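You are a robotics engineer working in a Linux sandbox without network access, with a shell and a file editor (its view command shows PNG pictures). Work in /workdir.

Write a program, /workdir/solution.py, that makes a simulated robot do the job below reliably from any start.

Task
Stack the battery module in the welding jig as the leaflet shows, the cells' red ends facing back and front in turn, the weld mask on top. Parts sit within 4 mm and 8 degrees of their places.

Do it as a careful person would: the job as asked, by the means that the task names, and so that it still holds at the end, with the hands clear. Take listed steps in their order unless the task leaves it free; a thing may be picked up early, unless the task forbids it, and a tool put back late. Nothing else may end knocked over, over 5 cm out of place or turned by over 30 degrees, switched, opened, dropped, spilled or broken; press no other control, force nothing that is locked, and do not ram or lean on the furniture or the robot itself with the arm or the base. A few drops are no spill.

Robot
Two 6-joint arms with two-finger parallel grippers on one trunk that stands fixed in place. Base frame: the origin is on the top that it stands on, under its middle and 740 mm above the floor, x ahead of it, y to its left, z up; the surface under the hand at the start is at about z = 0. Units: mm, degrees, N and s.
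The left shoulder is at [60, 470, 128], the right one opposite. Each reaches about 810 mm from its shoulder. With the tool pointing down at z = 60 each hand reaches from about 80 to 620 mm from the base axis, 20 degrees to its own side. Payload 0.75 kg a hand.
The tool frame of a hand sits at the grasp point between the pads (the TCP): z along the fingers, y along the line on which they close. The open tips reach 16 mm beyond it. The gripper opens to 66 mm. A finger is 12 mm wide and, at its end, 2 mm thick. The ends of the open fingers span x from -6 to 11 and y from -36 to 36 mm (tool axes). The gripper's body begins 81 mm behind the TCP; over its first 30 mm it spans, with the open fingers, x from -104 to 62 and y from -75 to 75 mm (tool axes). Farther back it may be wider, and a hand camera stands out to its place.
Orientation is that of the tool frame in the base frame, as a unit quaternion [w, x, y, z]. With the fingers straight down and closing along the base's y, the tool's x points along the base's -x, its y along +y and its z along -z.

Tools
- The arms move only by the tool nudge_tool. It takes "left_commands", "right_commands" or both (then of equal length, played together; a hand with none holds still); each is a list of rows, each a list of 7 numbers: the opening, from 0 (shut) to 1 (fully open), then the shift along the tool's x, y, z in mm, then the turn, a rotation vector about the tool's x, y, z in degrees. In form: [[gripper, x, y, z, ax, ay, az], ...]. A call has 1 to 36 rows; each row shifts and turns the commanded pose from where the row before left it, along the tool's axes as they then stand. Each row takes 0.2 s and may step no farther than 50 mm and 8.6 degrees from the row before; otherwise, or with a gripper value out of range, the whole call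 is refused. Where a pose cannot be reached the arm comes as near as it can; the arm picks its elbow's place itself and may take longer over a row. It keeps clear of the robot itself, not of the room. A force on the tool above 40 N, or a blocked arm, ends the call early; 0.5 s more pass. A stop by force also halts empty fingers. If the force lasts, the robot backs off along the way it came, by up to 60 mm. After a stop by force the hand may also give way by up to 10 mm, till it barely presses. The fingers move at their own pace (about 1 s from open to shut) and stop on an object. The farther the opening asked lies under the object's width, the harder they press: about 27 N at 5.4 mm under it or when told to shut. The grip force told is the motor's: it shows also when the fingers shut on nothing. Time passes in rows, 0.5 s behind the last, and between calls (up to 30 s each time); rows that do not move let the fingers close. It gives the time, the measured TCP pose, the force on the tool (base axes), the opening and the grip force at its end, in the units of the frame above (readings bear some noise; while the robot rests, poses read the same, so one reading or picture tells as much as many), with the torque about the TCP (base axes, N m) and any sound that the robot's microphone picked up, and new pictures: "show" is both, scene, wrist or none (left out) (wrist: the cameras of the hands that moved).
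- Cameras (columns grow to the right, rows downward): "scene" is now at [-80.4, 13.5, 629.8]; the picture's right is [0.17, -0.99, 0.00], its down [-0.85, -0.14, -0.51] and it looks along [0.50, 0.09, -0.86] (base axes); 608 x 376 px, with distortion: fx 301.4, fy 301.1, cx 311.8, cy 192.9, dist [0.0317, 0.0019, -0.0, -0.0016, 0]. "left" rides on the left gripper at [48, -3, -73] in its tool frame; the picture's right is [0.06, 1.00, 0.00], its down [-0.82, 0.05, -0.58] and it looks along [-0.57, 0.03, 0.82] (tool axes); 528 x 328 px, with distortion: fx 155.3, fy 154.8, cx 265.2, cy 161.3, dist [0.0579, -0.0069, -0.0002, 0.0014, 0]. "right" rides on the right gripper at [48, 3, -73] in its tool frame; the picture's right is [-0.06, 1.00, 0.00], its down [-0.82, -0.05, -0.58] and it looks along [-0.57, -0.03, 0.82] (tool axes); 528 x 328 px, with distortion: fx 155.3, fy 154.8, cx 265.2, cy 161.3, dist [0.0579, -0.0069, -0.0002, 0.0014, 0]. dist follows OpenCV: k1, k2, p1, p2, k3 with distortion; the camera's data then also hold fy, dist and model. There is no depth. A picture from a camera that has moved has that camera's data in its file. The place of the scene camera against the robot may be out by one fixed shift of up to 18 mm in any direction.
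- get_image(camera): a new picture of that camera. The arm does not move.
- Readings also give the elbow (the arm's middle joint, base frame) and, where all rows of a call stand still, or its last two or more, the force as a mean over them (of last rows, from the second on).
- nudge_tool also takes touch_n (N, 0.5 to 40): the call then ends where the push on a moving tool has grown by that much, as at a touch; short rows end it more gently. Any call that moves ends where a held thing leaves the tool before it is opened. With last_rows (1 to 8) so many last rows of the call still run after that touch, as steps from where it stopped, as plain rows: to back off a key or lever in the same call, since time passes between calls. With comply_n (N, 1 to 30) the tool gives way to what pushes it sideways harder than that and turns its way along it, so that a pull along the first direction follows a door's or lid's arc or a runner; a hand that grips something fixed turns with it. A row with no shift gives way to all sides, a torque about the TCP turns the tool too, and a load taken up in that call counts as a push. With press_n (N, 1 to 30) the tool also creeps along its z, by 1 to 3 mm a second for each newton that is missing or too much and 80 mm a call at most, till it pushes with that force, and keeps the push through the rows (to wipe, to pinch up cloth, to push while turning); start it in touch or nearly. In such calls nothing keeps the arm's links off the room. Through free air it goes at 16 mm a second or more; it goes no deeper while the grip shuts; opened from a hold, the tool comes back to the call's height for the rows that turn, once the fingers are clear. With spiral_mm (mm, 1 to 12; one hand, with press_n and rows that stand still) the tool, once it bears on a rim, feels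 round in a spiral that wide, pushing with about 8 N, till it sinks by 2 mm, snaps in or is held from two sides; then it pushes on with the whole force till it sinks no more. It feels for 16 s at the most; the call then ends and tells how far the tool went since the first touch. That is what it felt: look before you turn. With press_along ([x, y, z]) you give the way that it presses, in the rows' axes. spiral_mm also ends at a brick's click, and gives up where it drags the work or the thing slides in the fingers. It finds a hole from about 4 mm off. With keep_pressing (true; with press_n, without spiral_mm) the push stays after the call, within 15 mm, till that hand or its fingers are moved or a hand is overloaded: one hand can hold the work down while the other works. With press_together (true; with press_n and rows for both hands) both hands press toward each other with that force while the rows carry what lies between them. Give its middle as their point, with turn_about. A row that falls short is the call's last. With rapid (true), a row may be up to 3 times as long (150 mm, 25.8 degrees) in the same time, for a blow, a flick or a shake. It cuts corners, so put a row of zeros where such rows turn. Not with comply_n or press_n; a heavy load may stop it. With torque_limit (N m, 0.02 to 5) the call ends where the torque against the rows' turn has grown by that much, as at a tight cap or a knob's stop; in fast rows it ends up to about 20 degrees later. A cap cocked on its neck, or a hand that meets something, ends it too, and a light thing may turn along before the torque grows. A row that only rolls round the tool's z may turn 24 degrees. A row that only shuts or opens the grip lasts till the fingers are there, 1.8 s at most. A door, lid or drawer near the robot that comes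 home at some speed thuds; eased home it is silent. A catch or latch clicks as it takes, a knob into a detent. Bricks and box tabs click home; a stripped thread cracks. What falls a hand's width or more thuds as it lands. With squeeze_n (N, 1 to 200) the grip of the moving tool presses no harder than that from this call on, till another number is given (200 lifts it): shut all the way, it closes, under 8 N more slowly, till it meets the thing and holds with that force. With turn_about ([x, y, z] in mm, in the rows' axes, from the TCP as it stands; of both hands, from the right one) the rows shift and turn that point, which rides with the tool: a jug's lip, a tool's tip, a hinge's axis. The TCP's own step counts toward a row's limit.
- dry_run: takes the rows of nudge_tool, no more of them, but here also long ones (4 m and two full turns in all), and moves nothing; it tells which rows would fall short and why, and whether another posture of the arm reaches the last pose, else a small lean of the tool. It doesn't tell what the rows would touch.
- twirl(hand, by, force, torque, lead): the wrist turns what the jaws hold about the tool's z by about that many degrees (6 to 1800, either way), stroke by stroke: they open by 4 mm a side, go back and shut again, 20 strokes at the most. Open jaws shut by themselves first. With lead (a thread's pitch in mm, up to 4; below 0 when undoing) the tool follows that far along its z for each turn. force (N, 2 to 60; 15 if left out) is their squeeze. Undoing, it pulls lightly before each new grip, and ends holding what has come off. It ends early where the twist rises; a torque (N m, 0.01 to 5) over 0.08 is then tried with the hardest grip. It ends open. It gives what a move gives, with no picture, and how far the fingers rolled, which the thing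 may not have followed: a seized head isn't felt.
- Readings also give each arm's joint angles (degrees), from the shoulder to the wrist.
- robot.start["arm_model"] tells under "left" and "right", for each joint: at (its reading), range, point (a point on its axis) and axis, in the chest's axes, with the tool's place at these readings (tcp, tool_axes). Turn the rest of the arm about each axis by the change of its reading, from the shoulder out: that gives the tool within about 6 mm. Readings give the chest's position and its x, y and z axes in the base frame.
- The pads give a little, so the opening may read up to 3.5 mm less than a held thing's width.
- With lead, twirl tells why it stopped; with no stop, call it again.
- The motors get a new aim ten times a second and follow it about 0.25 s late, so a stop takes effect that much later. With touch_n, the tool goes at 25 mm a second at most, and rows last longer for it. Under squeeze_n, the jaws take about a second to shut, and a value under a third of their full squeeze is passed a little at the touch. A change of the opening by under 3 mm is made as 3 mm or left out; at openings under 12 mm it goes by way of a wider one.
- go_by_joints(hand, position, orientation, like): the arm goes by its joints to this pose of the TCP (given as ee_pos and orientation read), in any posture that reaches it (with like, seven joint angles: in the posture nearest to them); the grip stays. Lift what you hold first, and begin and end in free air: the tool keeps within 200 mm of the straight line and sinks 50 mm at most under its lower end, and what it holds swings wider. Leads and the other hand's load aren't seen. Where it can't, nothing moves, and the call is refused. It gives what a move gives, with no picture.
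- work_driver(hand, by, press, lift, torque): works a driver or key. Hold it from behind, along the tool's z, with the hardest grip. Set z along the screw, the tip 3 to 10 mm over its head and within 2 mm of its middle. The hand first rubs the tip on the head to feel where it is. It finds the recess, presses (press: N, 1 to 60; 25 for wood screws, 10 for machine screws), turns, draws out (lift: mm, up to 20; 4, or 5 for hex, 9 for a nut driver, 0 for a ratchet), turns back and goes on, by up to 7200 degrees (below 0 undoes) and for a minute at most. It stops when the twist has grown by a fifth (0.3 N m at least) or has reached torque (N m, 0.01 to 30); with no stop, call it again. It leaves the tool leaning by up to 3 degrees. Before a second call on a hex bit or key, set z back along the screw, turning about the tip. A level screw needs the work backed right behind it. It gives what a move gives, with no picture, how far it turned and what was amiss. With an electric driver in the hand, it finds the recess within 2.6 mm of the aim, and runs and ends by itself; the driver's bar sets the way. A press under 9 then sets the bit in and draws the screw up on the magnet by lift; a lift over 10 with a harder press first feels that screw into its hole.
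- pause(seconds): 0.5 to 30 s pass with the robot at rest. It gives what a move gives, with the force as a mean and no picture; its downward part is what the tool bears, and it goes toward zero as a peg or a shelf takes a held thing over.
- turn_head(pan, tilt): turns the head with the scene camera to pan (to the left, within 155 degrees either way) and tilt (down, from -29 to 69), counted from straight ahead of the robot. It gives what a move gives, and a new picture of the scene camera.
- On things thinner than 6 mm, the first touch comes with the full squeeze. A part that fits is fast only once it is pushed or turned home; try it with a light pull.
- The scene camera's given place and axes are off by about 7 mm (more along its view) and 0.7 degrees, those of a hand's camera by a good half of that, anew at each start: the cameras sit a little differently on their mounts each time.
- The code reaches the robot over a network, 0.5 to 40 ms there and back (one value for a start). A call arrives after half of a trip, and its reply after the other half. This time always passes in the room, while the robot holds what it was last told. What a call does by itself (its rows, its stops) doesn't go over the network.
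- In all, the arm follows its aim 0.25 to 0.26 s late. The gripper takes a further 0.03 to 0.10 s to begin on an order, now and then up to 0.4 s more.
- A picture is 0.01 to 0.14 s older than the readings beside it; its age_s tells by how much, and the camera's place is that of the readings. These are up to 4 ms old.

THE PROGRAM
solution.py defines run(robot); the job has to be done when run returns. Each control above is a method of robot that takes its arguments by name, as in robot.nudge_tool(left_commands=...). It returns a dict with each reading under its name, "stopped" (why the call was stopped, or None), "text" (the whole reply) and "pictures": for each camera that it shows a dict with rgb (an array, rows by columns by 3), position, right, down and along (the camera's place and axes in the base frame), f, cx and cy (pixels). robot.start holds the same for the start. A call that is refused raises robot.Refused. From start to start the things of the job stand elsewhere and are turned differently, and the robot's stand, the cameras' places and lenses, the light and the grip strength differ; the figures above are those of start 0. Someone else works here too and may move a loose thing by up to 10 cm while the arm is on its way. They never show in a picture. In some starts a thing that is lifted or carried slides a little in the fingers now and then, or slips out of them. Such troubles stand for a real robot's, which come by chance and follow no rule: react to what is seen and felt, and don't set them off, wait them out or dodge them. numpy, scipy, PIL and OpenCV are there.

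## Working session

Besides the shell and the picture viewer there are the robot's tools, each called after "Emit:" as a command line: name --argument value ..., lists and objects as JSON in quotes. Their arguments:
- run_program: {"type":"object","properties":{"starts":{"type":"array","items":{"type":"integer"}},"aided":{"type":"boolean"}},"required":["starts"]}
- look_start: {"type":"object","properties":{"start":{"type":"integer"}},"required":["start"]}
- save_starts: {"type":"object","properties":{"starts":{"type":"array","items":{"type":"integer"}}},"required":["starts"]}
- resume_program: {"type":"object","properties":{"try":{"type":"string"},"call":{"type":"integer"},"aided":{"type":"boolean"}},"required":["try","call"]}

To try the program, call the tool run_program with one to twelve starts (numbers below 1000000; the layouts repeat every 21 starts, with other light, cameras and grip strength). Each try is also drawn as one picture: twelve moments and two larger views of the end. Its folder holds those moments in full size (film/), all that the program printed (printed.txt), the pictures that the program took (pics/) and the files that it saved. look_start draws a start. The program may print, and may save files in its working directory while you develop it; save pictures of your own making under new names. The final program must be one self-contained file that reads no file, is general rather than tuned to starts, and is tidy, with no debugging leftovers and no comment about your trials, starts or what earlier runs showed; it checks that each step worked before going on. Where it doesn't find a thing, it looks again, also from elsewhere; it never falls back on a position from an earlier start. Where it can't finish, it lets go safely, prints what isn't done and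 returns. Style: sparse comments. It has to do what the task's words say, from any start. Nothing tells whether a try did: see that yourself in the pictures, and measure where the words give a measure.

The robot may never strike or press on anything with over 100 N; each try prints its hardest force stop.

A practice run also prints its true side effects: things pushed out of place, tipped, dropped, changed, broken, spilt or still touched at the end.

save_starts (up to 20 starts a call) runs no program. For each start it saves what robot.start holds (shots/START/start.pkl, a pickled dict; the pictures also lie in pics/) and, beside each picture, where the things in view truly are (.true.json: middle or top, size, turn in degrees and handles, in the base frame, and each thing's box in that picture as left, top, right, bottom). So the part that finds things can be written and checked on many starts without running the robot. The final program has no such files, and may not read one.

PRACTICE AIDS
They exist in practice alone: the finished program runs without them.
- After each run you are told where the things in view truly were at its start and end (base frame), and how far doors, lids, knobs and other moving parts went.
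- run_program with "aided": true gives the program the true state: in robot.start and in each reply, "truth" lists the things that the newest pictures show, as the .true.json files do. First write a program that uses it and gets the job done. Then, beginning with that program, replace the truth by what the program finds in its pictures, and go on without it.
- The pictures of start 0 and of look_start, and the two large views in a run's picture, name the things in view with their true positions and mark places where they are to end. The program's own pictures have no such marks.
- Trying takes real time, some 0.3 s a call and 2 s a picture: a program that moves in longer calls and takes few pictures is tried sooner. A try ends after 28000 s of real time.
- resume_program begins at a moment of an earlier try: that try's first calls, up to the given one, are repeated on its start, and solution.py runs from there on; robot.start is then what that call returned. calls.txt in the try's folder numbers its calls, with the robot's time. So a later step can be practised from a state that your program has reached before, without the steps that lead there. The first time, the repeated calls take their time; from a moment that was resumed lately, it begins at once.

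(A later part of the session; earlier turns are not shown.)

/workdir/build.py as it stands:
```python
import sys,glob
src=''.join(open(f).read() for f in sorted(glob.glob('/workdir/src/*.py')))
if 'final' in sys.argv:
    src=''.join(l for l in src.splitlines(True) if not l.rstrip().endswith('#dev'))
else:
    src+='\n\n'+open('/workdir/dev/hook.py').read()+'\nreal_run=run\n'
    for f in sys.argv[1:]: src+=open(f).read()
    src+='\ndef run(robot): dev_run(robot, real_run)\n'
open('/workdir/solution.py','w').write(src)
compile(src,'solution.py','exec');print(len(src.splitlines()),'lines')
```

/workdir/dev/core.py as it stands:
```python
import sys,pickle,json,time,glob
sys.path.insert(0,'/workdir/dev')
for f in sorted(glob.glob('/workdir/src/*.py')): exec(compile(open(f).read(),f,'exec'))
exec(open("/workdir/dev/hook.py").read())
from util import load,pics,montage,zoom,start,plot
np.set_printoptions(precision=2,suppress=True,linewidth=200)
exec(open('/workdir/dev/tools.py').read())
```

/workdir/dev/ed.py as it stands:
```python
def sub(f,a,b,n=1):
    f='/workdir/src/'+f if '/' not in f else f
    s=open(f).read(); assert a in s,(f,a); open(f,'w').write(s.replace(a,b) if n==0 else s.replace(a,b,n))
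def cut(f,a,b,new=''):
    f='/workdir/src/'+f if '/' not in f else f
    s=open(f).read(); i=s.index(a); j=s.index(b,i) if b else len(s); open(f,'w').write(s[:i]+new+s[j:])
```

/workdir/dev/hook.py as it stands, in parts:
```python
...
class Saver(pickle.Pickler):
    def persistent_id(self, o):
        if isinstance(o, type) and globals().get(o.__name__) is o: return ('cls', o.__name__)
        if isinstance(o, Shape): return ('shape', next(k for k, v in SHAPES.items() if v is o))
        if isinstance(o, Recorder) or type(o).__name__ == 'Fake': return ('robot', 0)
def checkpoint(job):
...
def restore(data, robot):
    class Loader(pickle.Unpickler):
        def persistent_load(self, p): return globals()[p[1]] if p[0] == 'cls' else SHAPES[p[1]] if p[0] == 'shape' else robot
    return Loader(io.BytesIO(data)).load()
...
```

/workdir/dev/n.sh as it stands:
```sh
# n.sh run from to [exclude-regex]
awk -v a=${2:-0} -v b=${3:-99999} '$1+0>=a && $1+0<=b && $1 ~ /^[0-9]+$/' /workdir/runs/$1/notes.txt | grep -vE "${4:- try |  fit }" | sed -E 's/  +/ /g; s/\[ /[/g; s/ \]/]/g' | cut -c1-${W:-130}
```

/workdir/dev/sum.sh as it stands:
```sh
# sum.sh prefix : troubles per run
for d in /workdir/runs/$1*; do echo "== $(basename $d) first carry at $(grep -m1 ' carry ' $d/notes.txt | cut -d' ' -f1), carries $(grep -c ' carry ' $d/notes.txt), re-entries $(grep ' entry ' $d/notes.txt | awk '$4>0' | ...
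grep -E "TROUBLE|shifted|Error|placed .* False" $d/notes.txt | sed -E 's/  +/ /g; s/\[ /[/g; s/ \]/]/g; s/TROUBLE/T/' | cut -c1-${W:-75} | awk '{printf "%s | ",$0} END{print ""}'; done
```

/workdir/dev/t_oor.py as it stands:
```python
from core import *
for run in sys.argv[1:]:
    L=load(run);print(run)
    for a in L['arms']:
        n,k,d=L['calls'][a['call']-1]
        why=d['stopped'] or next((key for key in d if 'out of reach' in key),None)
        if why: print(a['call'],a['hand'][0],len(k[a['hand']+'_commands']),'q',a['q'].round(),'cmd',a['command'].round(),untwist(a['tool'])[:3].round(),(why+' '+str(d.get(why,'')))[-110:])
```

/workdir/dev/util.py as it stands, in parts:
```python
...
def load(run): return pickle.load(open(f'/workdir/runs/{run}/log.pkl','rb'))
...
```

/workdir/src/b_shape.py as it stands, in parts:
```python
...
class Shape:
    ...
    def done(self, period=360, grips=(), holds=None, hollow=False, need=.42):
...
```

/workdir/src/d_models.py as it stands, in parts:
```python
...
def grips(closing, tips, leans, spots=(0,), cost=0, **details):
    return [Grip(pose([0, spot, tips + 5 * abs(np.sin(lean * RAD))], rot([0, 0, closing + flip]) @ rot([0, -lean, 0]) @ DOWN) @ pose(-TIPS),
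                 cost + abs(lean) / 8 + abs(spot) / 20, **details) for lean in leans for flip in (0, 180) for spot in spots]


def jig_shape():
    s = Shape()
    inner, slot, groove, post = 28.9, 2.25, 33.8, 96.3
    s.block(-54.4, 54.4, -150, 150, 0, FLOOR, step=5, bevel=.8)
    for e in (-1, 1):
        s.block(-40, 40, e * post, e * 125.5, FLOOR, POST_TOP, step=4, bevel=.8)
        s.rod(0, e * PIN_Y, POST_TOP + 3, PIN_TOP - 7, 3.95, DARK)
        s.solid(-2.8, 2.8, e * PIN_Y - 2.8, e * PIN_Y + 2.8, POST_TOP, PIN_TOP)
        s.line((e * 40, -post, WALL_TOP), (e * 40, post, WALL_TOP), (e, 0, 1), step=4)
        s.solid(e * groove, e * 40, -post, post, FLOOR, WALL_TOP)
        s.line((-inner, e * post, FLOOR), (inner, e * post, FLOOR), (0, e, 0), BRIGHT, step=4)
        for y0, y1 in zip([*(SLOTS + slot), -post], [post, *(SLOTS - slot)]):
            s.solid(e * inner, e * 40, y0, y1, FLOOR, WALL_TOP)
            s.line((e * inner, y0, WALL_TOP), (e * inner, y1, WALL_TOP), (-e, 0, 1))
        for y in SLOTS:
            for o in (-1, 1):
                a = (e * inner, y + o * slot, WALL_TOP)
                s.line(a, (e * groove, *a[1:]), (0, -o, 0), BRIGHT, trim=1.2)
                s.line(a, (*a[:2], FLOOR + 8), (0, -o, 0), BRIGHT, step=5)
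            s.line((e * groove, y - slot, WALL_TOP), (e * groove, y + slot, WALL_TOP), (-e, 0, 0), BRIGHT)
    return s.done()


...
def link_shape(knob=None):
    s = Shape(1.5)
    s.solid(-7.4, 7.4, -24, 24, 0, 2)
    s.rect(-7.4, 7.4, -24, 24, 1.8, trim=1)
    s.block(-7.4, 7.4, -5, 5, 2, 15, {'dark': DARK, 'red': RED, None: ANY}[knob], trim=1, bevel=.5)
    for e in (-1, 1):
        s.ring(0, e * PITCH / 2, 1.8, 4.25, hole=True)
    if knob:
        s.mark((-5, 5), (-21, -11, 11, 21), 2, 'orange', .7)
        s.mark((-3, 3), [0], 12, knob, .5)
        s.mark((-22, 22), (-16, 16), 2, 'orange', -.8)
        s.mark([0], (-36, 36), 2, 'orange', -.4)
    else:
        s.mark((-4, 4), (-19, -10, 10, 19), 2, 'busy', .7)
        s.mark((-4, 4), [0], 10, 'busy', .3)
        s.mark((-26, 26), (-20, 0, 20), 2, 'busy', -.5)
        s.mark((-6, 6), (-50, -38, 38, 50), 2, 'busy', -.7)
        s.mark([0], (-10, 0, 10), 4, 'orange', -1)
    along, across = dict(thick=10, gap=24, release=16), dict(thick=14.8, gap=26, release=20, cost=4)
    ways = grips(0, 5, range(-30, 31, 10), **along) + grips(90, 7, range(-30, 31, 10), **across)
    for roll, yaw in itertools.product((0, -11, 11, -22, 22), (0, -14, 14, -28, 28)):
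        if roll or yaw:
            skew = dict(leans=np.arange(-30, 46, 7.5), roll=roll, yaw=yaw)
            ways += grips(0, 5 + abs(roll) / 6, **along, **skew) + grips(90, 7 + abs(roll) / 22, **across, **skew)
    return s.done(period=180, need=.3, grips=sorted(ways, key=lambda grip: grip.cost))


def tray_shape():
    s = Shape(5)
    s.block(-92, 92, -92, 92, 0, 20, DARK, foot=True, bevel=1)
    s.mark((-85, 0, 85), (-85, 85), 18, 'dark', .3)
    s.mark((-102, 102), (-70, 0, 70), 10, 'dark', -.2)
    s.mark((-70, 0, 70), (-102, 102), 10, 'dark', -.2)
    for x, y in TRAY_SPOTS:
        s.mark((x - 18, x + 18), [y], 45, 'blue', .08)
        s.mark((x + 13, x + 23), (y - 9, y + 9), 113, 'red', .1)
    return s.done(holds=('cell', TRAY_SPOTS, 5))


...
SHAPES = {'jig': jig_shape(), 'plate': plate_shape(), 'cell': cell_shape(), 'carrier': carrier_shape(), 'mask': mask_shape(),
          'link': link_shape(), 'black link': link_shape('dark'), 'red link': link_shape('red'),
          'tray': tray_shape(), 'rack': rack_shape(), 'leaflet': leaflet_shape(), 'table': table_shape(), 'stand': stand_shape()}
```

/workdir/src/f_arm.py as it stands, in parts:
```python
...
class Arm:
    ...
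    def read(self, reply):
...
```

```bash
cd /workdir; python - <<'E'
import pickle
d=pickle.load(open('runs/022_start44/sq.pkl','rb'));print(len(d))
ok=sorted((x for x in d if x[0]<99),key=lambda x:(x[1],x[2]));print(len(ok),'c,arm,yaw,lean,roll,gap,body')
print(' | '.join(' '.join(map(str,x)) for x in ok))
E
```

```text
900
43 c,arm,yaw,lean,roll,gap,body
6 l 31 0 -25 2 -2 | 6 l 34 -1 -23 1 -4 | 6 l 41 -6 -24 2 -3 | 6 l 43 -11 -23 3 3 | 6 l 179 15 26 5 11 | 6 l 181 16 25 5 5 | 1 l 223 49 22 1 18 | 6 l 226 46 21 4 18 | 1 l 230 56 17 3 17 | 6 l 237 55 11 1 17 | 6 l 238 51 13 3 16 | 6 l 241 59 11 7 16 | 6 l 243 54 8 4 16 | 6 l 245 58 7 6 16 | 6 l 249 56 2 2 16 | 1 r 54 -10 -17 9 -3 | 1 r 60 -14 -8 2 2 | 1 r 67 -14 -8 8 -1 | 1 r 68 -10 -3 2 -2 | 1 r 71 -14 -11 22 -3 | 1 r 72 -14 -6 13 -1 | 1 r 77 -16 -8 22 -1 | 1 r 78 -12 -5 18 0 | 1 r 79 -14 0 9 6 | 1 r 80 -16 2 3 12 | 1 r 80 -15 0 8 8 | 6 r 81 -10 -4 20 -3 | 1 r 81 -16 -4 13 5 | 1 r 82 -14 4 3 9 | 6 r 83 -8 3 8 -4 | 6 r 83 -15 4 2 9 | 6 r 85 -15 0 8 7 | 6 r 85 -13 -1 12 2 | 6 r 86 -13 1 8 2 | 6 r 87 -17 -1 10 9 | 6 r 89 -18 -4 21 6 | 6 r 89 -18 5 2 10 | 6 r 167 9 20 8 6 | 6 r 168 9 21 9 8 | 6 r 168 14 20 1 6 | 6 r 170 8 18 13 0 | 1 r 177 12 19 12 -3 | 6 r 177 10 20 15 -1
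```

```bash
cd /workdir/dev; python - <<'E'
from ed import *
sub('d_models.py','itertools.product((0, -11, 11, -22, 22), (0, -14, 14, -28, 28))','itertools.product(range(-21, 22, 7), range(-30, 31, 10))')
sub('d_models.py','leans=np.arange(-30, 46, 7.5)','leans=range(-35, 56, 5)')
sub('d_models.py','''    along, across = dict(''','''    along, across = dict(''')
E
cd ..; python - <<'E'
import re
s=open('src/d_models.py').read()
a=s.index("    along, across = dict(");b=s.index("def tray_shape")
s=s[:a]+"    return s.done(period=180, need=.3, grips=LINK_GRIPS)\n\n\n"+s[b:]
s=s.replace("def jig_shape():",'''def link_grips():
    along, across = dict(thick=10, gap=24, release=16), dict(thick=14.8, gap=26, release=20, cost=4)
    ways = grips(0, 5, range(-30, 31, 10), **along) + grips(90, 7, range(-30, 31, 10), **across)
    for roll, yaw in itertools.product(range(-21, 22, 7), range(-30, 31, 10)):
        if roll or yaw:
            skew = dict(leans=range(-35, 56, 5), roll=roll, yaw=yaw)
            ways += grips(0, 5 + abs(roll) / 6, **along, **skew) + grips(90, 7 + abs(roll) / 22, **across, **skew)
    return sorted(ways, key=lambda grip: grip.cost)


LINK_GRIPS = link_grips()


def jig_shape():''')
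open('src/d_models.py','w').write(s)
E
python - <<'E'
s=open('/workdir/dev/hook.py').read()
if "Grip" not in s:
    s=s.replace("        if isinstance(o, Recorder)","        if isinstance(o, Grip): return ('grip', next((k, v.grips.index(o)) for k, v in SHAPES.items() if o in v.grips))\n        if isinstance(o, Recorder)")
    s=s.replace("else SHAPES[p[1]] if p[0] == 'shape' else robot","else SHAPES[p[1]] if p[0] == 'shape' else SHAPES[p[1][0]].grips[p[1][1]] if p[0] == 'grip' else robot")
    open('/workdir/dev/hook.py','w').write(s)
E
python build.py; cd dev; time python t_plan.py 6 13
```

```text
1969 lines
6 [244. -14.] plr6/10 cel9/18 cel7/10 cel*5/0 lir6/10 lir7/10 lir*11/15s lir8/10 calls 376 dry 401 39 s
13 [258.  72.] plr*3/0 plr*3/0 plr*4/0 plr5/10 car6/20 lir*10/20 lil11/20 calls 422 dry 138 31 s
real	1m10.978s
user	1m16.824s
sys	0m0.795s
```

Emit:
run_program --starts '[30,31,32,33,34,35,36,37,38,39,40,43]'

```text
start 30: the program ran to its end; ended at 1379 s after 1232 calls; force stops 0; side effects: none; picture: runs/023_start30/film.png
truly, at the start (base frame, mm): small battery cell middle [225.0, 396.0, 65.0], turned -88.0 degrees; small battery cell middle [227.0, 334.0, 65.0], turned -88.0 degrees; small battery cell middle [229.0, 272.0, 65.0], turned -88.0 degrees; small battery cell middle [329.0, 399.0, 65.0], turned -88.0 degrees; small battery cell middle [331.0, 337.0, 65.0], turned -88.0 degrees; small battery cell middle [333.0, 275.0, 65.0], turned -88.0 degrees; insulating plate middle [308.0, -212.0, 57.0], turned -90.0 degrees; insulating plate middle [308.0, -248.0, 57.0], turned -90.0 degrees; insulating plate middle [308.0, -284.0, 57.0], turned -90.0 degrees; insulating plate middle [309.0, -320.0, 57.0], turned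 -90.0 degrees; insulating plate middle [309.0, -356.0, 57.0], turned -90.0 degrees; link carrier middle [275.0, -476.0, 7.0], turned -12.0 degrees; cell link middle [265.0, 60.0, 8.0], turned 44.0 degrees; cell link middle [426.0, -323.0, 8.0], turned -147.0 degrees; cell link middle [212.0, -189.0, 8.0], turned 103.0 degrees; cell link middle [51.0, -201.0, 8.0], turned 102.0 degrees
truly, at the end (base frame, mm): small battery cell middle [148.0, -29.0, 72.0], turned -90.0 degrees; small battery cell middle [148.0, 69.0, 72.0], turned 90.0 degrees; small battery cell middle [148.0, 101.0, 72.0], turned -90.0 degrees; small battery cell middle [148.0, 36.0, 72.0], turned -89.0 degrees; small battery cell middle [148.0, 4.0, 72.0], turned 90.0 degrees; small battery cell middle [148.0, -61.0, 72.0], turned 90.0 degrees; insulating plate middle [148.0, -44.0, 63.0], turned -90.0 degrees; insulating plate middle [149.0, -12.0, 63.0], turned -90.0 degrees; insulating plate middle [147.0, 20.0, 63.0], turned -90.0 degrees; insulating plate middle [148.0, 52.0, 63.0], turned 90.0 degrees; insulating plate middle [148.0, 85.0, 63.0], turned -90.0 degrees; link carrier middle [149.0, 20.0, 127.0], turned -90.0 degrees; cell link middle [131.0, -13.0, 132.0], turned 89.0 degrees; black end lug middle [129.0, 116.0, 132.0], turned -90.0 degrees; red end lug middle [131.0, -76.0, 132.0], turned -90.0 degrees; weld mask middle [148.0, 21.0, 148.0], turned 90.0 degrees
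calls 1232 wall 1821 cpu 107

start 31: the program ran to its end; ended at 1920 s after 1042 calls; force stops 0; side effects: none; picture: runs/023_start31/film.png
truly, at the start (base frame, mm): small battery cell middle [312.0, 336.0, 65.0], turned -81.0 degrees; small battery cell middle [323.0, 275.0, 65.0], turned -81.0 degrees; small battery cell middle [333.0, 214.0, 65.0], turned -81.0 degrees; small battery cell middle [415.0, 353.0, 65.0], turned -81.0 degrees; small battery cell middle [425.0, 292.0, 65.0], turned -81.0 degrees; small battery cell middle [435.0, 231.0, 65.0], turned -81.0 degrees; insulating plate middle [390.0, -199.0, 57.0], turned -87.0 degrees; insulating plate middle [392.0, -235.0, 57.0], turned -87.0 degrees; insulating plate middle [393.0, -271.0, 57.0], turned -87.0 degrees; insulating plate middle [395.0, -307.0, 57.0], turned -87.0 degrees; insulating plate middle [397.0, -343.0, 57.0], turned -87.0 degrees; link carrier middle [189.0, -308.0, 7.0], turned -10.0 degrees; cell link middle [364.0, 52.0, 8.0], turned -104.0 degrees; cell link middle [86.0, -169.0, 8.0], turned 58.0 degrees; cell link middle [426.0, 65.0, 8.0], turned -35.0 degrees; cell link middle [433.0, -463.0, 8.0], turned 40.0 degrees
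truly, at the end (base frame, mm): small battery cell middle [248.0, 50.0, 72.0], turned -90.0 degrees; small battery cell middle [248.0, -15.0, 72.0], turned -90.0 degrees; small battery cell middle [247.0, 19.0, 72.0], turned 90.0 degrees; small battery cell middle [248.0, -78.0, 72.0], turned -90.0 degrees; small battery cell middle [248.0, -46.0, 72.0], turned 90.0 degrees; small battery cell middle [83.0, -109.0, 14.0], turned -5.0 degrees; insulating plate middle [249.0, -94.0, 63.0], turned -90.0 degrees; insulating plate middle [247.0, -62.0, 63.0], turned -90.0 degrees; insulating plate middle [248.0, -30.0, 63.0], turned -90.0 degrees; insulating plate middle [248.0, 2.0, 63.0], turned -90.0 degrees; insulating plate middle [248.0, 35.0, 63.0], turned 90.0 degrees; link carrier middle [189.0, -308.0, 7.0], turned -10.0 degrees; cell link middle [364.0, 52.0, 8.0], turned -104.0 degrees; cell link middle [86.0, -169.0, 8.0], turned 58.0 degrees; cell link middle [426.0, 65.0, 8.0], turned -35.0 degrees; cell link middle [433.0, -463.0, 8.0], turned 40.0 degrees
Stopped because no cell was found. Not placed: cell, carrier, link, link, link, link, link, black link, red link, mask.
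calls 1042 wall 2030 cpu 130

start 32: the program ran to its end; ended at 1600 s after 1146 calls; force stops 0; side effects: none; picture: runs/023_start32/film.png
truly, at the start (base frame, mm): small battery cell middle [319.0, 343.0, 65.0], turned -86.0 degrees; small battery cell middle [324.0, 282.0, 65.0], turned -86.0 degrees; small battery cell middle [328.0, 220.0, 65.0], turned -86.0 degrees; small battery cell middle [423.0, 351.0, 65.0], turned -86.0 degrees; small battery cell middle [427.0, 289.0, 65.0], turned -86.0 degrees; small battery cell middle [432.0, 228.0, 65.0], turned -86.0 degrees; insulating plate middle [409.0, -234.0, 57.0], turned -92.0 degrees; insulating plate middle [408.0, -270.0, 57.0], turned -92.0 degrees; insulating plate middle [407.0, -305.0, 57.0], turned -92.0 degrees; insulating plate middle [405.0, -341.0, 57.0], turned -92.0 degrees; insulating plate middle [404.0, -377.0, 57.0], turned -92.0 degrees; link carrier middle [272.0, -459.0, 7.0], turned 88.0 degrees; cell link middle [336.0, -30.0, 8.0], turned 105.0 degrees; cell link middle [373.0, -153.0, 8.0], turned 58.0 degrees; cell link middle [396.0, -478.0, 8.0], turned 27.0 degrees; cell link middle [484.0, -282.0, 8.0], turned -78.0 degrees
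truly, at the end (base frame, mm): small battery cell middle [248.0, 50.0, 72.0], turned -90.0 degrees; small battery cell middle [248.0, -14.0, 72.0], turned -90.0 degrees; small battery cell middle [248.0, 19.0, 72.0], turned 90.0 degrees; small battery cell middle [248.0, -78.0, 72.0], turned -90.0 degrees; small battery cell middle [248.0, -46.0, 72.0], turned 90.0 degrees; small battery cell middle [249.0, -109.0, 72.0], turned 90.0 degrees; insulating plate middle [248.0, -94.0, 63.0], turned 90.0 degrees; insulating plate middle [248.0, -62.0, 63.0], turned 90.0 degrees; insulating plate middle [248.0, -30.0, 63.0], turned 90.0 degrees; insulating plate middle [249.0, 2.0, 63.0], turned 90.0 degrees; insulating plate middle [248.0, 35.0, 63.0], turned -90.0 degrees; link carrier middle [248.0, -30.0, 127.0], turned -90.0 degrees; cell link middle [230.0, -61.0, 132.0], turned -90.0 degrees; cell link middle [266.0, 35.0, 132.0], turned 90.0 degrees; cell link middle [232.0, 3.0, 132.0], turned -90.0 degrees; black end lug middle [231.0, 66.0, 132.0], turned -90.0 degrees
calls 1146 wall 2045 cpu 142

start 33: the program ran to its end; ended at 2154 s after 1812 calls; force stops 0; side effects: none; picture: runs/023_start33/film.png
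truly, at the start (base frame, mm): small battery cell middle [337.0, 312.0, 65.0], turned -91.0 degrees; small battery cell middle [336.0, 250.0, 65.0], turned -91.0 degrees; small battery cell middle [335.0, 188.0, 65.0], turned -91.0 degrees; small battery cell middle [441.0, 311.0, 65.0], turned -91.0 degrees; small battery cell middle [440.0, 249.0, 65.0], turned -91.0 degrees; small battery cell middle [439.0, 187.0, 65.0], turned -91.0 degrees; insulating plate middle [366.0, -181.0, 57.0], turned -85.0 degrees; insulating plate middle [369.0, -217.0, 57.0], turned -85.0 degrees; insulating plate middle [372.0, -253.0, 57.0], turned -85.0 degrees; insulating plate middle [375.0, -289.0, 57.0], turned -85.0 degrees; insulating plate middle [378.0, -325.0, 57.0], turned -85.0 degrees; link carrier middle [63.0, -252.0, 7.0], turned 117.0 degrees; cell link middle [355.0, -432.0, 8.0], turned 165.0 degrees; cell link middle [464.0, -411.0, 8.0], turned 176.0 degrees; cell link middle [457.0, -117.0, 8.0], turned -121.0 degrees; cell link middle [357.0, -66.0, 8.0], turned -157.0 degrees
truly, at the end (base frame, mm): small battery cell middle [248.0, 51.0, 72.0], turned -90.0 degrees; small battery cell middle [248.0, -14.0, 72.0], turned -90.0 degrees; small battery cell middle [248.0, -79.0, 72.0], turned -90.0 degrees; small battery cell middle [248.0, 17.0, 72.0], turned 90.0 degrees; small battery cell middle [248.0, -46.0, 72.0], turned 90.0 degrees; small battery cell middle [248.0, -111.0, 72.0], turned 89.0 degrees; insulating plate middle [248.0, -94.0, 63.0], turned -90.0 degrees; insulating plate middle [248.0, -62.0, 63.0], turned -90.0 degrees; insulating plate middle [248.0, 2.0, 63.0], turned -90.0 degrees; insulating plate middle [247.0, 34.0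, 63.0], turned 90.0 degrees; link carrier middle [248.0, -30.0, 127.0], turned -90.0 degrees; cell link middle [265.0, 34.0, 132.0], turned -89.0 degrees; cell link middle [266.0, -95.0, 132.0], turned 90.0 degrees; cell link middle [230.0, 2.0, 132.0], turned 90.0 degrees; cell link middle [230.0, -61.0, 132.0], turned 90.0 degrees; cell link middle [267.0, -29.0, 132.0], turned 90.0 degrees
Stopped because no black link was found. Not placed: black link, red link, mask.
calls 1812 wall 2518 cpu 231

start 34: the program ran to its end; ended at 1590 s after 1032 calls; force stops 0; side effects: none; picture: runs/023_start34/film.png
truly, at the start (base frame, mm): small battery cell middle [331.0, 413.0, 65.0], turned -92.0 degrees; small battery cell middle [329.0, 351.0, 65.0], turned -92.0 degrees; small battery cell middle [327.0, 289.0, 65.0], turned -92.0 degrees; small battery cell middle [435.0, 409.0, 65.0], turned -92.0 degrees; small battery cell middle [433.0, 347.0, 65.0], turned -92.0 degrees; small battery cell middle [431.0, 285.0, 65.0], turned -92.0 degrees; insulating plate middle [291.0, -166.0, 57.0], turned -72.0 degrees; insulating plate middle [303.0, -200.0, 57.0], turned -72.0 degrees; insulating plate middle [314.0, -234.0, 57.0], turned -72.0 degrees; insulating plate middle [325.0, -268.0, 57.0], turned -72.0 degrees; insulating plate middle [336.0, -303.0, 57.0], turned -72.0 degrees; link carrier middle [66.0, -233.0, 7.0], turned 76.0 degrees; cell link middle [392.0, 172.0, 8.0], turned 90.0 degrees; cell link middle [434.0, -344.0, 8.0], turned -155.0 degrees; cell link middle [430.0, 115.0, 8.0], turned 20.0 degrees; cell link middle [354.0, -42.0, 8.0], turned 31.0 degrees
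truly, at the end (base frame, mm): small battery cell middle [249.0, 150.0, 72.0], turned -90.0 degrees; small battery cell middle [248.0, 86.0, 72.0], turned -90.0 degrees; small battery cell middle [248.0, 22.0, 72.0], turned -90.0 degrees; small battery cell middle [248.0, 55.0, 72.0], turned 90.0 degrees; small battery cell middle [248.0, 119.0, 72.0], turned 90.0 degrees; small battery cell middle [248.0, -9.0, 72.0], turned 90.0 degrees; insulating plate middle [248.0, 38.0, 63.0], turned 90.0 degrees; insulating plate middle [248.0, 102.0, 63.0], turned -90.0 degrees; link carrier middle [248.0, 71.0, 127.0], turned -90.0 degrees; cell link middle [230.0, 102.0, 132.0], turned -91.0 degrees; cell link middle [231.0, 38.0, 132.0], turned -90.0 degrees; black end lug middle [230.0, 166.0, 132.0], turned -90.0 degrees; red end lug middle [231.0, -25.0, 132.0], turned 90.0 degrees; weld mask middle [248.0, 70.0, 148.0], turned -90.0 degrees; foam cell tray middle [373.0, 349.0, 11.0], turned -91.0 degrees; slotted rack middle [314.0, -236.0, 15.0], turned -72.0 degrees
calls 1032 wall 1954 cpu 111

start 35: the program ran to its end; ended at 1362 s after 1092 calls; force stops 0; side effects: none; picture: runs/023_start35/film.png
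truly, at the start (base frame, mm): small battery cell middle [290.0, 382.0, 65.0], turned -92.0 degrees; small battery cell middle [288.0, 320.0, 65.0], turned -92.0 degrees; small battery cell middle [286.0, 258.0, 65.0], turned -92.0 degrees; small battery cell middle [394.0, 379.0, 65.0], turned -92.0 degrees; small battery cell middle [392.0, 317.0, 65.0], turned -92.0 degrees; small battery cell middle [390.0, 255.0, 65.0], turned -92.0 degrees; insulating plate middle [407.0, -261.0, 57.0], turned -97.0 degrees; insulating plate middle [403.0, -297.0, 57.0], turned -97.0 degrees; insulating plate middle [398.0, -333.0, 57.0], turned -97.0 degrees; insulating plate middle [393.0, -368.0, 57.0], turned -97.0 degrees; insulating plate middle [389.0, -404.0, 57.0], turned -97.0 degrees; link carrier middle [230.0, -324.0, 7.0], turned -91.0 degrees; cell link middle [56.0, -179.0, 8.0], turned -104.0 degrees; cell link middle [305.0, -259.0, 8.0], turned -81.0 degrees; cell link middle [382.0, -22.0, 8.0], turned 81.0 degrees; cell link middle [86.0, -309.0, 8.0], turned -119.0 degrees
truly, at the end (base frame, mm): small battery cell middle [248.0, 50.0, 72.0], turned -90.0 degrees; small battery cell middle [248.0, -14.0, 72.0], turned -90.0 degrees; small battery cell middle [248.0, -79.0, 72.0], turned -90.0 degrees; small battery cell middle [248.0, 18.0, 72.0], turned 90.0 degrees; small battery cell middle [248.0, -47.0, 72.0], turned 90.0 degrees; small battery cell middle [249.0, -111.0, 72.0], turned 90.0 degrees; insulating plate middle [248.0, -95.0, 63.0], turned 90.0 degrees; insulating plate middle [248.0, -63.0, 63.0], turned 90.0 degrees; insulating plate middle [249.0, -30.0, 63.0], turned 90.0 degrees; insulating plate middle [248.0, 34.0, 63.0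], turned -90.0 degrees; link carrier middle [248.0, -30.0, 127.0], turned -90.0 degrees; cell link middle [231.0, -62.0, 132.0], turned 90.0 degrees; cell link middle [231.0, 3.0, 132.0], turned -90.0 degrees; black end lug middle [230.0, 67.0, 132.0], turned -90.0 degrees; red end lug middle [230.0, -126.0, 132.0], turned -89.0 degrees; weld mask middle [247.0, -30.0, 148.0], turned 90.0 degrees
calls 1092 wall 1778 cpu 97

start 36: the program ran to its end; ended at 1469 s after 1210 calls; force stops 0; side effects: none; picture: runs/023_start36/film.png
truly, at the start (base frame, mm): small battery cell middle [326.0, 315.0, 65.0], turned -93.0 degrees; small battery cell middle [322.0, 253.0, 65.0], turned -93.0 degrees; small battery cell middle [319.0, 191.0, 65.0], turned -93.0 degrees; small battery cell middle [430.0, 309.0, 65.0], turned -93.0 degrees; small battery cell middle [426.0, 247.0, 65.0], turned -93.0 degrees; small battery cell middle [423.0, 185.0, 65.0], turned -93.0 degrees; insulating plate middle [403.0, -237.0, 57.0], turned -90.0 degrees; insulating plate middle [403.0, -273.0, 57.0], turned -90.0 degrees; insulating plate middle [403.0, -309.0, 57.0], turned -90.0 degrees; insulating plate middle [403.0, -345.0, 57.0], turned -90.0 degrees; insulating plate middle [403.0, -381.0, 57.0], turned -90.0 degrees; link carrier middle [234.0, -326.0, 7.0], turned -78.0 degrees; cell link middle [10.0, -171.0, 8.0], turned -97.0 degrees; cell link middle [489.0, -284.0, 8.0], turned 118.0 degrees; cell link middle [366.0, -45.0, 8.0], turned -103.0 degrees; cell link middle [368.0, -151.0, 8.0], turned -80.0 degrees
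truly, at the end (base frame, mm): small battery cell middle [248.0, 50.0, 72.0], turned -90.0 degrees; small battery cell middle [248.0, -14.0, 72.0], turned -90.0 degrees; small battery cell middle [249.0, -78.0, 72.0], turned -90.0 degrees; small battery cell middle [248.0, 18.0, 72.0], turned 90.0 degrees; small battery cell middle [248.0, -46.0, 72.0], turned 91.0 degrees; small battery cell middle [248.0, -110.0, 72.0], turned 90.0 degrees; insulating plate middle [249.0, -94.0, 63.0], turned -90.0 degrees; insulating plate middle [249.0, -62.0, 63.0], turned -90.0 degrees; insulating plate middle [248.0, -30.0, 63.0], turned -90.0 degrees; insulating plate middle [247.0, 2.0, 63.0], turned -90.0 degrees; insulating plate middle [248.0, 34.0, 63.0], turned 90.0 degrees; link carrier middle [248.0, -29.0, 127.0], turned -90.0 degrees; cell link middle [231.0, 3.0, 132.0], turned -89.0 degrees; cell link middle [231.0, -62.0, 132.0], turned 90.0 degrees; black end lug middle [231.0, 66.0, 132.0], turned -90.0 degrees; red end lug middle [230.0, -126.0, 132.0], turned -90.0 degrees
calls 1210 wall 1823 cpu 90

start 37: the program ran to its end; ended at 1543 s after 1171 calls; force stops 0; side effects: none; picture: runs/023_start37/film.png
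truly, at the start (base frame, mm): small battery cell middle [321.0, 390.0, 65.0], turned -94.0 degrees; small battery cell middle [317.0, 328.0, 65.0], turned -94.0 degrees; small battery cell middle [313.0, 266.0, 65.0], turned -94.0 degrees; small battery cell middle [425.0, 383.0, 65.0], turned -94.0 degrees; small battery cell middle [421.0, 321.0, 65.0], turned -94.0 degrees; small battery cell middle [417.0, 260.0, 65.0], turned -94.0 degrees; insulating plate middle [405.0, -209.0, 57.0], turned -84.0 degrees; insulating plate middle [409.0, -245.0, 57.0], turned -84.0 degrees; insulating plate middle [413.0, -281.0, 57.0], turned -84.0 degrees; insulating plate middle [417.0, -317.0, 57.0], turned -84.0 degrees; insulating plate middle [421.0, -352.0, 57.0], turned -84.0 degrees; link carrier middle [256.0, -304.0, 7.0], turned -102.0 degrees; cell link middle [354.0, 22.0, 8.0], turned -164.0 degrees; cell link middle [355.0, -24.0, 8.0], turned 176.0 degrees; cell link middle [345.0, 131.0, 8.0], turned 34.0 degrees; cell link middle [162.0, -236.0, 8.0], turned -103.0 degrees
truly, at the end (base frame, mm): small battery cell middle [248.0, 100.0, 72.0], turned -90.0 degrees; small battery cell middle [247.0, 36.0, 72.0], turned -90.0 degrees; small battery cell middle [248.0, -29.0, 72.0], turned -90.0 degrees; small battery cell middle [248.0, 68.0, 72.0], turned 90.0 degrees; small battery cell middle [248.0, 4.0, 72.0], turned 90.0 degrees; small battery cell middle [248.0, -61.0, 72.0], turned 90.0 degrees; insulating plate middle [248.0, 84.0, 63.0], turned -90.0 degrees; link carrier middle [248.0, 20.0, 127.0], turned -90.0 degrees; cell link middle [229.0, 53.0, 132.0], turned -93.0 degrees; cell link middle [230.0, -12.0, 132.0], turned -90.0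 degrees; black end lug middle [231.0, 116.0, 132.0], turned -90.0 degrees; red end lug middle [231.0, -76.0, 132.0], turned 90.0 degrees; weld mask middle [248.0, 20.0, 148.0], turned -90.0 degrees; foam cell tray middle [365.0, 325.0, 11.0], turned -93.0 degrees; slotted rack middle [413.0, -282.0, 15.0], turned -84.0 degrees
calls 1171 wall 1934 cpu 104

start 38: the program ran to its end; ended at 1379 s after 1092 calls; force stops 0; side effects: none; picture: runs/023_start38/film.png
truly, at the start (base frame, mm): small battery cell middle [309.0, 358.0, 65.0], turned -87.0 degrees; small battery cell middle [312.0, 296.0, 65.0], turned -87.0 degrees; small battery cell middle [316.0, 234.0, 65.0], turned -87.0 degrees; small battery cell middle [413.0, 363.0, 65.0], turned -87.0 degrees; small battery cell middle [416.0, 302.0, 65.0], turned -87.0 degrees; small battery cell middle [419.0, 240.0, 65.0], turned -87.0 degrees; insulating plate middle [383.0, -237.0, 57.0], turned -88.0 degrees; insulating plate middle [384.0, -273.0, 57.0], turned -88.0 degrees; insulating plate middle [385.0, -309.0, 57.0], turned -88.0 degrees; insulating plate middle [386.0, -345.0, 57.0], turned -88.0 degrees; insulating plate middle [387.0, -381.0, 57.0], turned -88.0 degrees; link carrier middle [89.0, -268.0, 7.0], turned -46.0 degrees; cell link middle [460.0, -472.0, 8.0], turned 109.0 degrees; cell link middle [267.0, -440.0, 8.0], turned 129.0 degrees; cell link middle [358.0, -111.0, 8.0], turned -173.0 degrees; cell link middle [434.0, -92.0, 8.0], turned -137.0 degrees
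truly, at the end (base frame, mm): small battery cell middle [248.0, 50.0, 72.0], turned -90.0 degrees; small battery cell middle [248.0, -14.0, 72.0], turned -90.0 degrees; small battery cell middle [248.0, -79.0, 72.0], turned -90.0 degrees; small battery cell middle [248.0, 19.0, 72.0], turned 90.0 degrees; small battery cell middle [249.0, -46.0, 72.0], turned 90.0 degrees; small battery cell middle [248.0, -110.0, 72.0], turned 90.0 degrees; insulating plate middle [248.0, -95.0, 63.0], turned -90.0 degrees; insulating plate middle [248.0, -62.0, 63.0], turned -90.0 degrees; insulating plate middle [248.0, 2.0, 63.0], turned -90.0 degrees; link carrier middle [248.0, -30.0, 127.0], turned -90.0 degrees; cell link middle [231.0, -62.0, 132.0], turned -90.0 degrees; cell link middle [231.0, 2.0, 132.0], turned 90.0 degrees; black end lug middle [229.0, 66.0, 132.0], turned -90.0 degrees; red end lug middle [230.0, -125.0, 132.0], turned 90.0 degrees; weld mask middle [247.0, -29.0, 148.0], turned -90.0 degrees; slotted rack middle [385.0, -310.0, 15.0], turned -88.0 degrees
calls 1092 wall 1737 cpu 92

start 39: the program ran to its end; ended at 1559 s after 1226 calls; force stops 0; side effects: none; picture: runs/023_start39/film.png
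truly, at the start (base frame, mm): small battery cell middle [220.0, 327.0, 65.0], turned -83.0 degrees; small battery cell middle [228.0, 265.0, 65.0], turned -83.0 degrees; small battery cell middle [235.0, 204.0, 65.0], turned -83.0 degrees; small battery cell middle [324.0, 339.0, 65.0], turned -83.0 degrees; small battery cell middle [331.0, 278.0, 65.0], turned -83.0 degrees; small battery cell middle [339.0, 216.0, 65.0], turned -83.0 degrees; insulating plate middle [320.0, -244.0, 57.0], turned -92.0 degrees; insulating plate middle [319.0, -280.0, 57.0], turned -92.0 degrees; insulating plate middle [318.0, -316.0, 57.0], turned -92.0 degrees; insulating plate middle [317.0, -352.0, 57.0], turned -92.0 degrees; insulating plate middle [316.0, -388.0, 57.0], turned -92.0 degrees; link carrier middle [10.0, -259.0, 7.0], turned 83.0 degrees; cell link middle [104.0, -285.0, 8.0], turned 119.0 degrees; cell link middle [404.0, -408.0, 8.0], turned 173.0 degrees; cell link middle [341.0, -116.0, 8.0], turned -42.0 degrees; cell link middle [448.0, -327.0, 8.0], turned -1.0 degrees
truly, at the end (base frame, mm): small battery cell middle [148.0, -79.0, 72.0], turned -90.0 degrees; small battery cell middle [148.0, 51.0, 72.0], turned -90.0 degrees; small battery cell middle [148.0, 19.0, 72.0], turned 90.0 degrees; small battery cell middle [148.0, -13.0, 72.0], turned -90.0 degrees; small battery cell middle [149.0, -47.0, 72.0], turned 90.0 degrees; small battery cell middle [148.0, -110.0, 72.0], turned 90.0 degrees; insulating plate middle [149.0, -95.0, 63.0], turned -90.0 degrees; insulating plate middle [148.0, -62.0, 63.0], turned -90.0 degrees; insulating plate middle [148.0, -30.0, 63.0], turned -90.0 degrees; insulating plate middle [148.0, 35.0,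 63.0], turned -90.0 degrees; link carrier middle [149.0, -30.0, 127.0], turned -90.0 degrees; cell link middle [165.0, 34.0, 132.0], turned 90.0 degrees; cell link middle [130.0, 3.0, 132.0], turned -90.0 degrees; red end lug middle [130.0, -127.0, 132.0], turned 90.0 degrees; weld mask middle [148.0, -31.0, 148.0], turned -90.0 degrees; slotted rack middle [318.0, -318.0, 15.0], turned -92.0 degrees
calls 1226 wall 1978 cpu 115

start 40: the program ran to its end; ended at 1411 s after 1123 calls; force stops 0; side effects: none; picture: runs/023_start40/film.png
truly, at the start (base frame, mm): small battery cell middle [345.0, 320.0, 65.0], turned -98.0 degrees; small battery cell middle [335.0, 258.0, 65.0], turned -98.0 degrees; small battery cell middle [326.0, 197.0, 65.0], turned -98.0 degrees; small battery cell middle [447.0, 304.0, 65.0], turned -98.0 degrees; small battery cell middle [438.0, 243.0, 65.0], turned -98.0 degrees; small battery cell middle [429.0, 182.0, 65.0], turned -98.0 degrees; insulating plate middle [327.0, -211.0, 57.0], turned -82.0 degrees; insulating plate middle [332.0, -246.0, 57.0], turned -82.0 degrees; insulating plate middle [336.0, -282.0, 57.0], turned -82.0 degrees; insulating plate middle [341.0, -318.0, 57.0], turned -82.0 degrees; insulating plate middle [346.0, -353.0, 57.0], turned -82.0 degrees; link carrier middle [219.0, -345.0, 7.0], turned -92.0 degrees; cell link middle [371.0, -546.0, 8.0], turned 75.0 degrees; cell link middle [431.0, 16.0, 8.0], turned 123.0 degrees; cell link middle [380.0, -25.0, 8.0], turned 112.0 degrees; cell link middle [386.0, -89.0, 8.0], turned 17.0 degrees
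truly, at the end (base frame, mm): small battery cell middle [248.0, 50.0, 72.0], turned -90.0 degrees; small battery cell middle [249.0, -14.0, 72.0], turned -90.0 degrees; small battery cell middle [248.0, -78.0, 72.0], turned -90.0 degrees; small battery cell middle [249.0, 17.0, 72.0], turned 90.0 degrees; small battery cell middle [248.0, -45.0, 72.0], turned 90.0 degrees; small battery cell middle [248.0, -109.0, 72.0], turned 90.0 degrees; insulating plate middle [248.0, -94.0, 63.0], turned -90.0 degrees; insulating plate middle [248.0, -63.0, 63.0], turned -90.0 degrees; insulating plate middle [247.0, 2.0, 63.0], turned -90.0 degrees; insulating plate middle [248.0, 35.0, 63.0], turned 90.0 degrees; link carrier middle [248.0, -30.0, 127.0], turned -90.0 degrees; cell link middle [231.0, -61.0, 132.0], turned -90.0 degrees; cell link middle [231.0, 2.0, 132.0], turned -90.0 degrees; black end lug middle [231.0, 65.0, 132.0], turned -90.0 degrees; red end lug middle [230.0, -126.0, 132.0], turned 90.0 degrees; weld mask middle [248.0, -30.0, 148.0], turned 90.0 degrees
calls 1123 wall 1827 cpu 98

start 43: the program ran to its end; ended at 1260 s after 1058 calls; force stops 5, the hardest at 63 N; side effects: none; picture: runs/023_start43/film.png
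truly, at the start (base frame, mm): small battery cell middle [281.0, 269.0, 65.0], turned -89.0 degrees; small battery cell middle [282.0, 207.0, 65.0], turned -89.0 degrees; small battery cell middle [283.0, 145.0, 65.0], turned -89.0 degrees; small battery cell middle [385.0, 271.0, 65.0], turned -89.0 degrees; small battery cell middle [386.0, 209.0, 65.0], turned -89.0 degrees; small battery cell middle [387.0, 147.0, 65.0], turned -89.0 degrees; insulating plate middle [286.0, -350.0, 57.0], turned -78.0 degrees; insulating plate middle [294.0, -386.0, 57.0], turned -78.0 degrees; insulating plate middle [301.0, -421.0, 57.0], turned -78.0 degrees; insulating plate middle [309.0, -456.0, 57.0], turned -78.0 degrees; insulating plate middle [317.0, -491.0, 57.0], turned -78.0 degrees; link carrier middle [191.0, -376.0, 7.0], turned -91.0 degrees; cell link middle [386.0, -35.0, 8.0], turned -144.0 degrees; cell link middle [342.0, -172.0, 8.0], turned -67.0 degrees; cell link middle [503.0, -391.0, 8.0], turned -136.0 degrees; cell link middle [110.0, -357.0, 8.0], turned 158.0 degrees
truly, at the end (base frame, mm): small battery cell middle [198.0, 1.0, 72.0], turned -90.0 degrees; small battery cell middle [198.0, -63.0, 72.0], turned -90.0 degrees; small battery cell middle [198.0, -31.0, 72.0], turned 90.0 degrees; small battery cell middle [198.0, -129.0, 72.0], turned -90.0 degrees; small battery cell middle [198.0, -161.0, 72.0], turned 90.0 degrees; small battery cell middle [198.0, -97.0, 72.0], turned 90.0 degrees; insulating plate middle [198.0, -113.0, 63.0], turned -90.0 degrees; insulating plate middle [198.0, -48.0, 63.0], turned -90.0 degrees; insulating plate middle [198.0, -15.0, 63.0], turned -90.0 degrees; insulating plate middle [198.0,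 -80.0, 63.0], turned -90.0 degrees; insulating plate middle [199.0, -144.0, 63.0], turned -90.0 degrees; link carrier middle [189.0, -376.0, 7.0], turned -91.0 degrees; cell link middle [386.0, -35.0, 8.0], turned -144.0 degrees; cell link middle [342.0, -172.0, 8.0], turned -67.0 degrees; cell link middle [503.0, -391.0, 8.0], turned -136.0 degrees; cell link middle [110.0, -357.0, 8.0], turned 158.0 degrees
Stopped because the right arm stopped: stopped in row 4 (right hand): the force on the tool passed its limit at 63 N (the readings are from after the stop); the commanded pose is now the measured one. Not placed: carrier, link, link, link, link, link, black link, red link, mask.
calls 1058 wall 1566 cpu 126
```

```bash
cd /workdir
W=60 bash dev/sum.sh 023 | sed -E 's/[0-9]+ shifted (plate|cell) [^|]*\| //g'
```

```text
== 023_start30 first carry at 66, carries 24, re-entries 0, seats 25
736 T the fingers did not get the carrier | 768 shifted carrier 0.12 0.56 [-0. 0. 1.8 -0.6 -14.4 -0.1] | 770 T the carrier sits askew in the fingers | 774 shifted carrier 0.10 0.55 [-2.4 -0.1 1.4 0.8 -6.2 0.7] | 
== 023_start31 first carry at 47, carries 12, re-entries 1, seats 12
554 T the right arm stopped: stopped in row 8 (right hand):  | 695 T no cell was found | 762 T no cell was found | 842 T no cell was found | 908 T no cell was found | 975 T no cell was found | 1039 T no cell was found | 
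== 023_start32 first carry at 70, carries 23, re-entries 2, seats 32
131 T the plate does not go down | 437 T a pose is out of reach | 
== 023_start33 first carry at 44, carries 23, re-entries 0, seats 22
363 T a pose is out of reach | 642 shifted carrier 0.38 0.50 [-0.3 -0.2 0.4 -0. -4.4 -0.2] | 1126 T a pose is out of reach | 1171 T a pose is out of reach | 1253 shifted black link 0.23 0.55 [-2.7 -0. 5.2 0. -20.2 -0. | 1253 T a pose is out of reach | 1432 T the left arm stopped: stopped in row 4 (left hand): t | 1623 T no black link was found | 1720 T no black link was found | 1812 T no black link was found | 
== 023_start34 first carry at 78, carries 24, re-entries 2, seats 25
463 T the cell hangs too low in the fingers | 661 T the link is not where it should be | 
== 023_start35 first carry at 80, carries 21, re-entries 2, seats 22

== 023_start36 first carry at 63, carries 23, re-entries 2, seats 22
848 T the link is not where it should be | 1056 shifted black link 0.32 0.48 [-0.8 0. 1.3 0. -0.4 -0.1] | 
== 023_start37 first carry at 58, carries 25, re-entries 0, seats 25
955 T the link is not where it should be | 
== 023_start38 first carry at 55, carries 25, re-entries 1, seats 22
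709 T the link is not where it should be | 782 T the link is not where it should be | 927 T the link is not where it should be | 
== 023_start39 first carry at 72, carries 22, re-entries 4, seats 29
780 shifted carrier 0.29 0.55 [0. -0.1 0.7 0.2 5.7 -0.4] | 1069 shifted black link 0.19 0.66 [-3.9 0. 7. -0. -0.5 0.] | 1185 shifted mask 0.36 0.46 [-0. 0.1 2.8 -0.1 -0.5 0.3] | 
== 023_start40 first carry at 53, carries 22, re-entries 2, seats 24
1009 T a pose is out of reach | 1027 shifted mask 0.22 0.58 [0.3 -0. 0.9 0.1 -10.7 -0.4] | 1098 shifted mask 0.36 0.50 [-0.6 -0.1 0.6 -0.5 2.9 -0.3] | 
== 023_start43 first carry at 83, carries 21, re-entries 3, seats 19
517 T a pose is out of reach | 670 T the right arm stopped: stopped in row 2 (right hand):  | 703 T the right arm stopped: stopped in row 19 (right hand): | 717 shifted carrier 0.37 0.68 [1.5 0. 1.5 0.2 -5.4 -0.2] | 788 T the right arm stopped: stopped in row 19 (right hand): | 800 shifted carrier 0.25 0.53 [-1.7 -0. 2.9 0.1 4.9 -0.2] | 858 shifted carrier 0.19 0.64 [0.4 0.4 2.5 -0.7 -10.5 -0.2] | 858 T a pose is out of reach | 869 shifted carrier 0.23 0.72 [-0.2 -0.3 -1.1 1. 8.9 -1.1] | 872 shifted carrier 0.58 0.69 [0. 0.1 0. -0.3 -0.3 1.2] | 913 T the right arm stopped: stopped in row 19 (right hand): | 926 shifted carrier 0.17 0.65 [2.8 -0.2 1.6 -0. 9.6 -1.3] | 929 shifted carrier 0.42 0.66 [0. 0.3 -0.8 0.4 0.3 1.5] | 975 shifted carrier 0.18 0.45 [-0.5 -0.1 2.4 0.6 7.4 -0.4] | 975 T a pose is out of reach | 1045 T the right arm stopped: stopped in row 4 (right hand): | 
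```

```bash
cd /workdir; grep STOPPED runs/023_start{31,33,43}/notes.txt | cut -d/ -f2- | sed 's/notes.txt//; s/(the readings.*//; s/the commanded.*//' | cut -c1-200; W=130 bash dev/n.sh 023_start31 535 600 ' try ' | head -40; cd dev; python t_oor.py 023_start31 023_start43 | cut -c1-90
```

```text
023_start31/:554 STOPPED stopped in row 8 (right hand): the held thing left the tool; 
023_start33/:1432 STOPPED stopped in row 4 (left hand): the held thing left the tool; 
023_start43/:670 STOPPED stopped in row 2 (right hand): the force on the tool passed its limit at 40 N 
023_start43/:703 STOPPED stopped in row 19 (right hand): the force on the tool passed its limit at 40 N 
023_start43/:788 STOPPED stopped in row 19 (right hand): the force on the tool passed its limit at 40 N 
023_start43/:913 STOPPED stopped in row 19 (right hand): the force on the tool passed its limit at 40 N 
023_start43/:1045 STOPPED stopped in row 4 (right hand): the force on the tool passed its limit at 63 N 
554 STOPPED stopped in row 8 (right hand): the held thing left the tool; the commanded pose is now the measured one
554 TROUBLE the right arm stopped: stopped in row 8 (right hand): the held thing left the tool; the commanded pose is now the meas
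558 leads cell 0.34 [114. -76.8] cell 0.30 [81. -76.8]
561 confirm cell 0.20 161.81 0.28 [109.1 -100.5 0. 0. 0. 33.6]
561 confirm cell 0.03 173.85 0.27 [78. -86.1 0. 0. 0. 55.6]
564 confirm cell 0.11 119.78 0.26 [47.5 -94.4 0. 0. 0. 32.2]
564 confirm cell 0.10 183.88 0.29 [73.4 -128.3 0. 0. 0. 1.5]
566 fit 214 jig 0.66 186 [-6.3 2.6 4.5 0.4 0.3 -0.1] chi 1.05
566 leads cell 0.42 [282. -607.8] cell 0.37 [36. -124.8]
568 confirm cell 0.18 72.09 0.39 [296.9 -640.5 0. -0. -0. -178.9]
568 confirm cell 0.04 155.86 0.02 [252. -644.6 0. 0. 0. 166.1]
570 confirm cell 0.13 111.72 0.34 [44.4 -129.9 0. 0. 0. 120.2]
570 confirm cell 0.13 65.82 0.64 [52.4 -103.1 0. 0. 0. 38.2]
573 leads cell 0.11 [327. 49.2] cell 0.11 [327. 100.2]
576 leads
579 leads cell 0.16 [516. 508.2] cell 0.14 [549. 481.2]
582 leads cell 0.26 [546. -604.8] cell 0.26 [579. -607.8]
584 confirm cell 0.02 108.94 0.38 [542. -642.4 0. -0. -0. -98.6]
584 confirm cell 0.05 40.16 1.00 [571.6 -653.1 0. -0. -0. -122.8]
586 confirm cell 0.15 72.82 0.24 [591.1 -653.1 0. -0. -0. -91.4]
586 confirm cell 0.11 164.73 0.00 [538.9 -639.2 0. 0. 0. 0.1]
588 leads cell 0.24 [453. -607.8] cell 0.24 [570. -607.8]
590 confirm cell 0.04 62.59 0.53 [467.8 -647.9 0. 0. 0. -24.9]
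590 confirm cell 0.11 144.90 0.16 [433.9 -639.7 0. 0. 0. 178.8]
592 leads cell 0.28 [363. -601.8] cell 0.24 [297. -601.8]
594 confirm cell 0.13 71.31 0.20 [411.5 -654.1 0. 0. 0. 88.7]
594 confirm cell 0.06 171.15 0.10 [346.8 -653.6 0. -0. -0. -93.8]
596 leads cell 0.24 [141. -118.8] cell 0.13 [102. -127.8]
598 confirm cell 0.05 138.05 0.37 [102.1 -80.2 0. -0. -0. -160.3]
598 confirm cell 0.20 168.76 0.30 [100.1 -106.5 0. -0. -0. -145.9]
600 leads cell 0.26 [81. -115.8] cell 0.26 [90. -82.8]
023_start31
554 r 36 q [79. 18. 75. -2. 87. 29.] cmd [ 64.  14.  59.  -3. 108. 156.] [147. -30. 185.] 
023_start43
670 r 2 q [ 48. -13. 149.  -8.  52. -28.] cmd [ 48. -12. 150.  -8.  52. -28.] [ 194. -355.
703 r 19 q [ 68.  19.  74.  -2.  99. -12.] cmd [ 71.  19.  71.  -0.  96. -11.] [219. -87. 
788 r 19 q [ 69.  25.  65.  -5. 112. 168.] cmd [ 73.  25.  63.  -3. 108. 169.] [220. -92. 
913 r 19 q [ 68.  18.  76.  -2.  97. -12.] cmd [ 71.  17.  74.   0.  93. -11.] [220. -87. 
1045 r 4 q [ 53. -11. 143. -11.  64. -23.] cmd [ 53.  -8. 144. -12.  62. -20.] [ 196. -351
```

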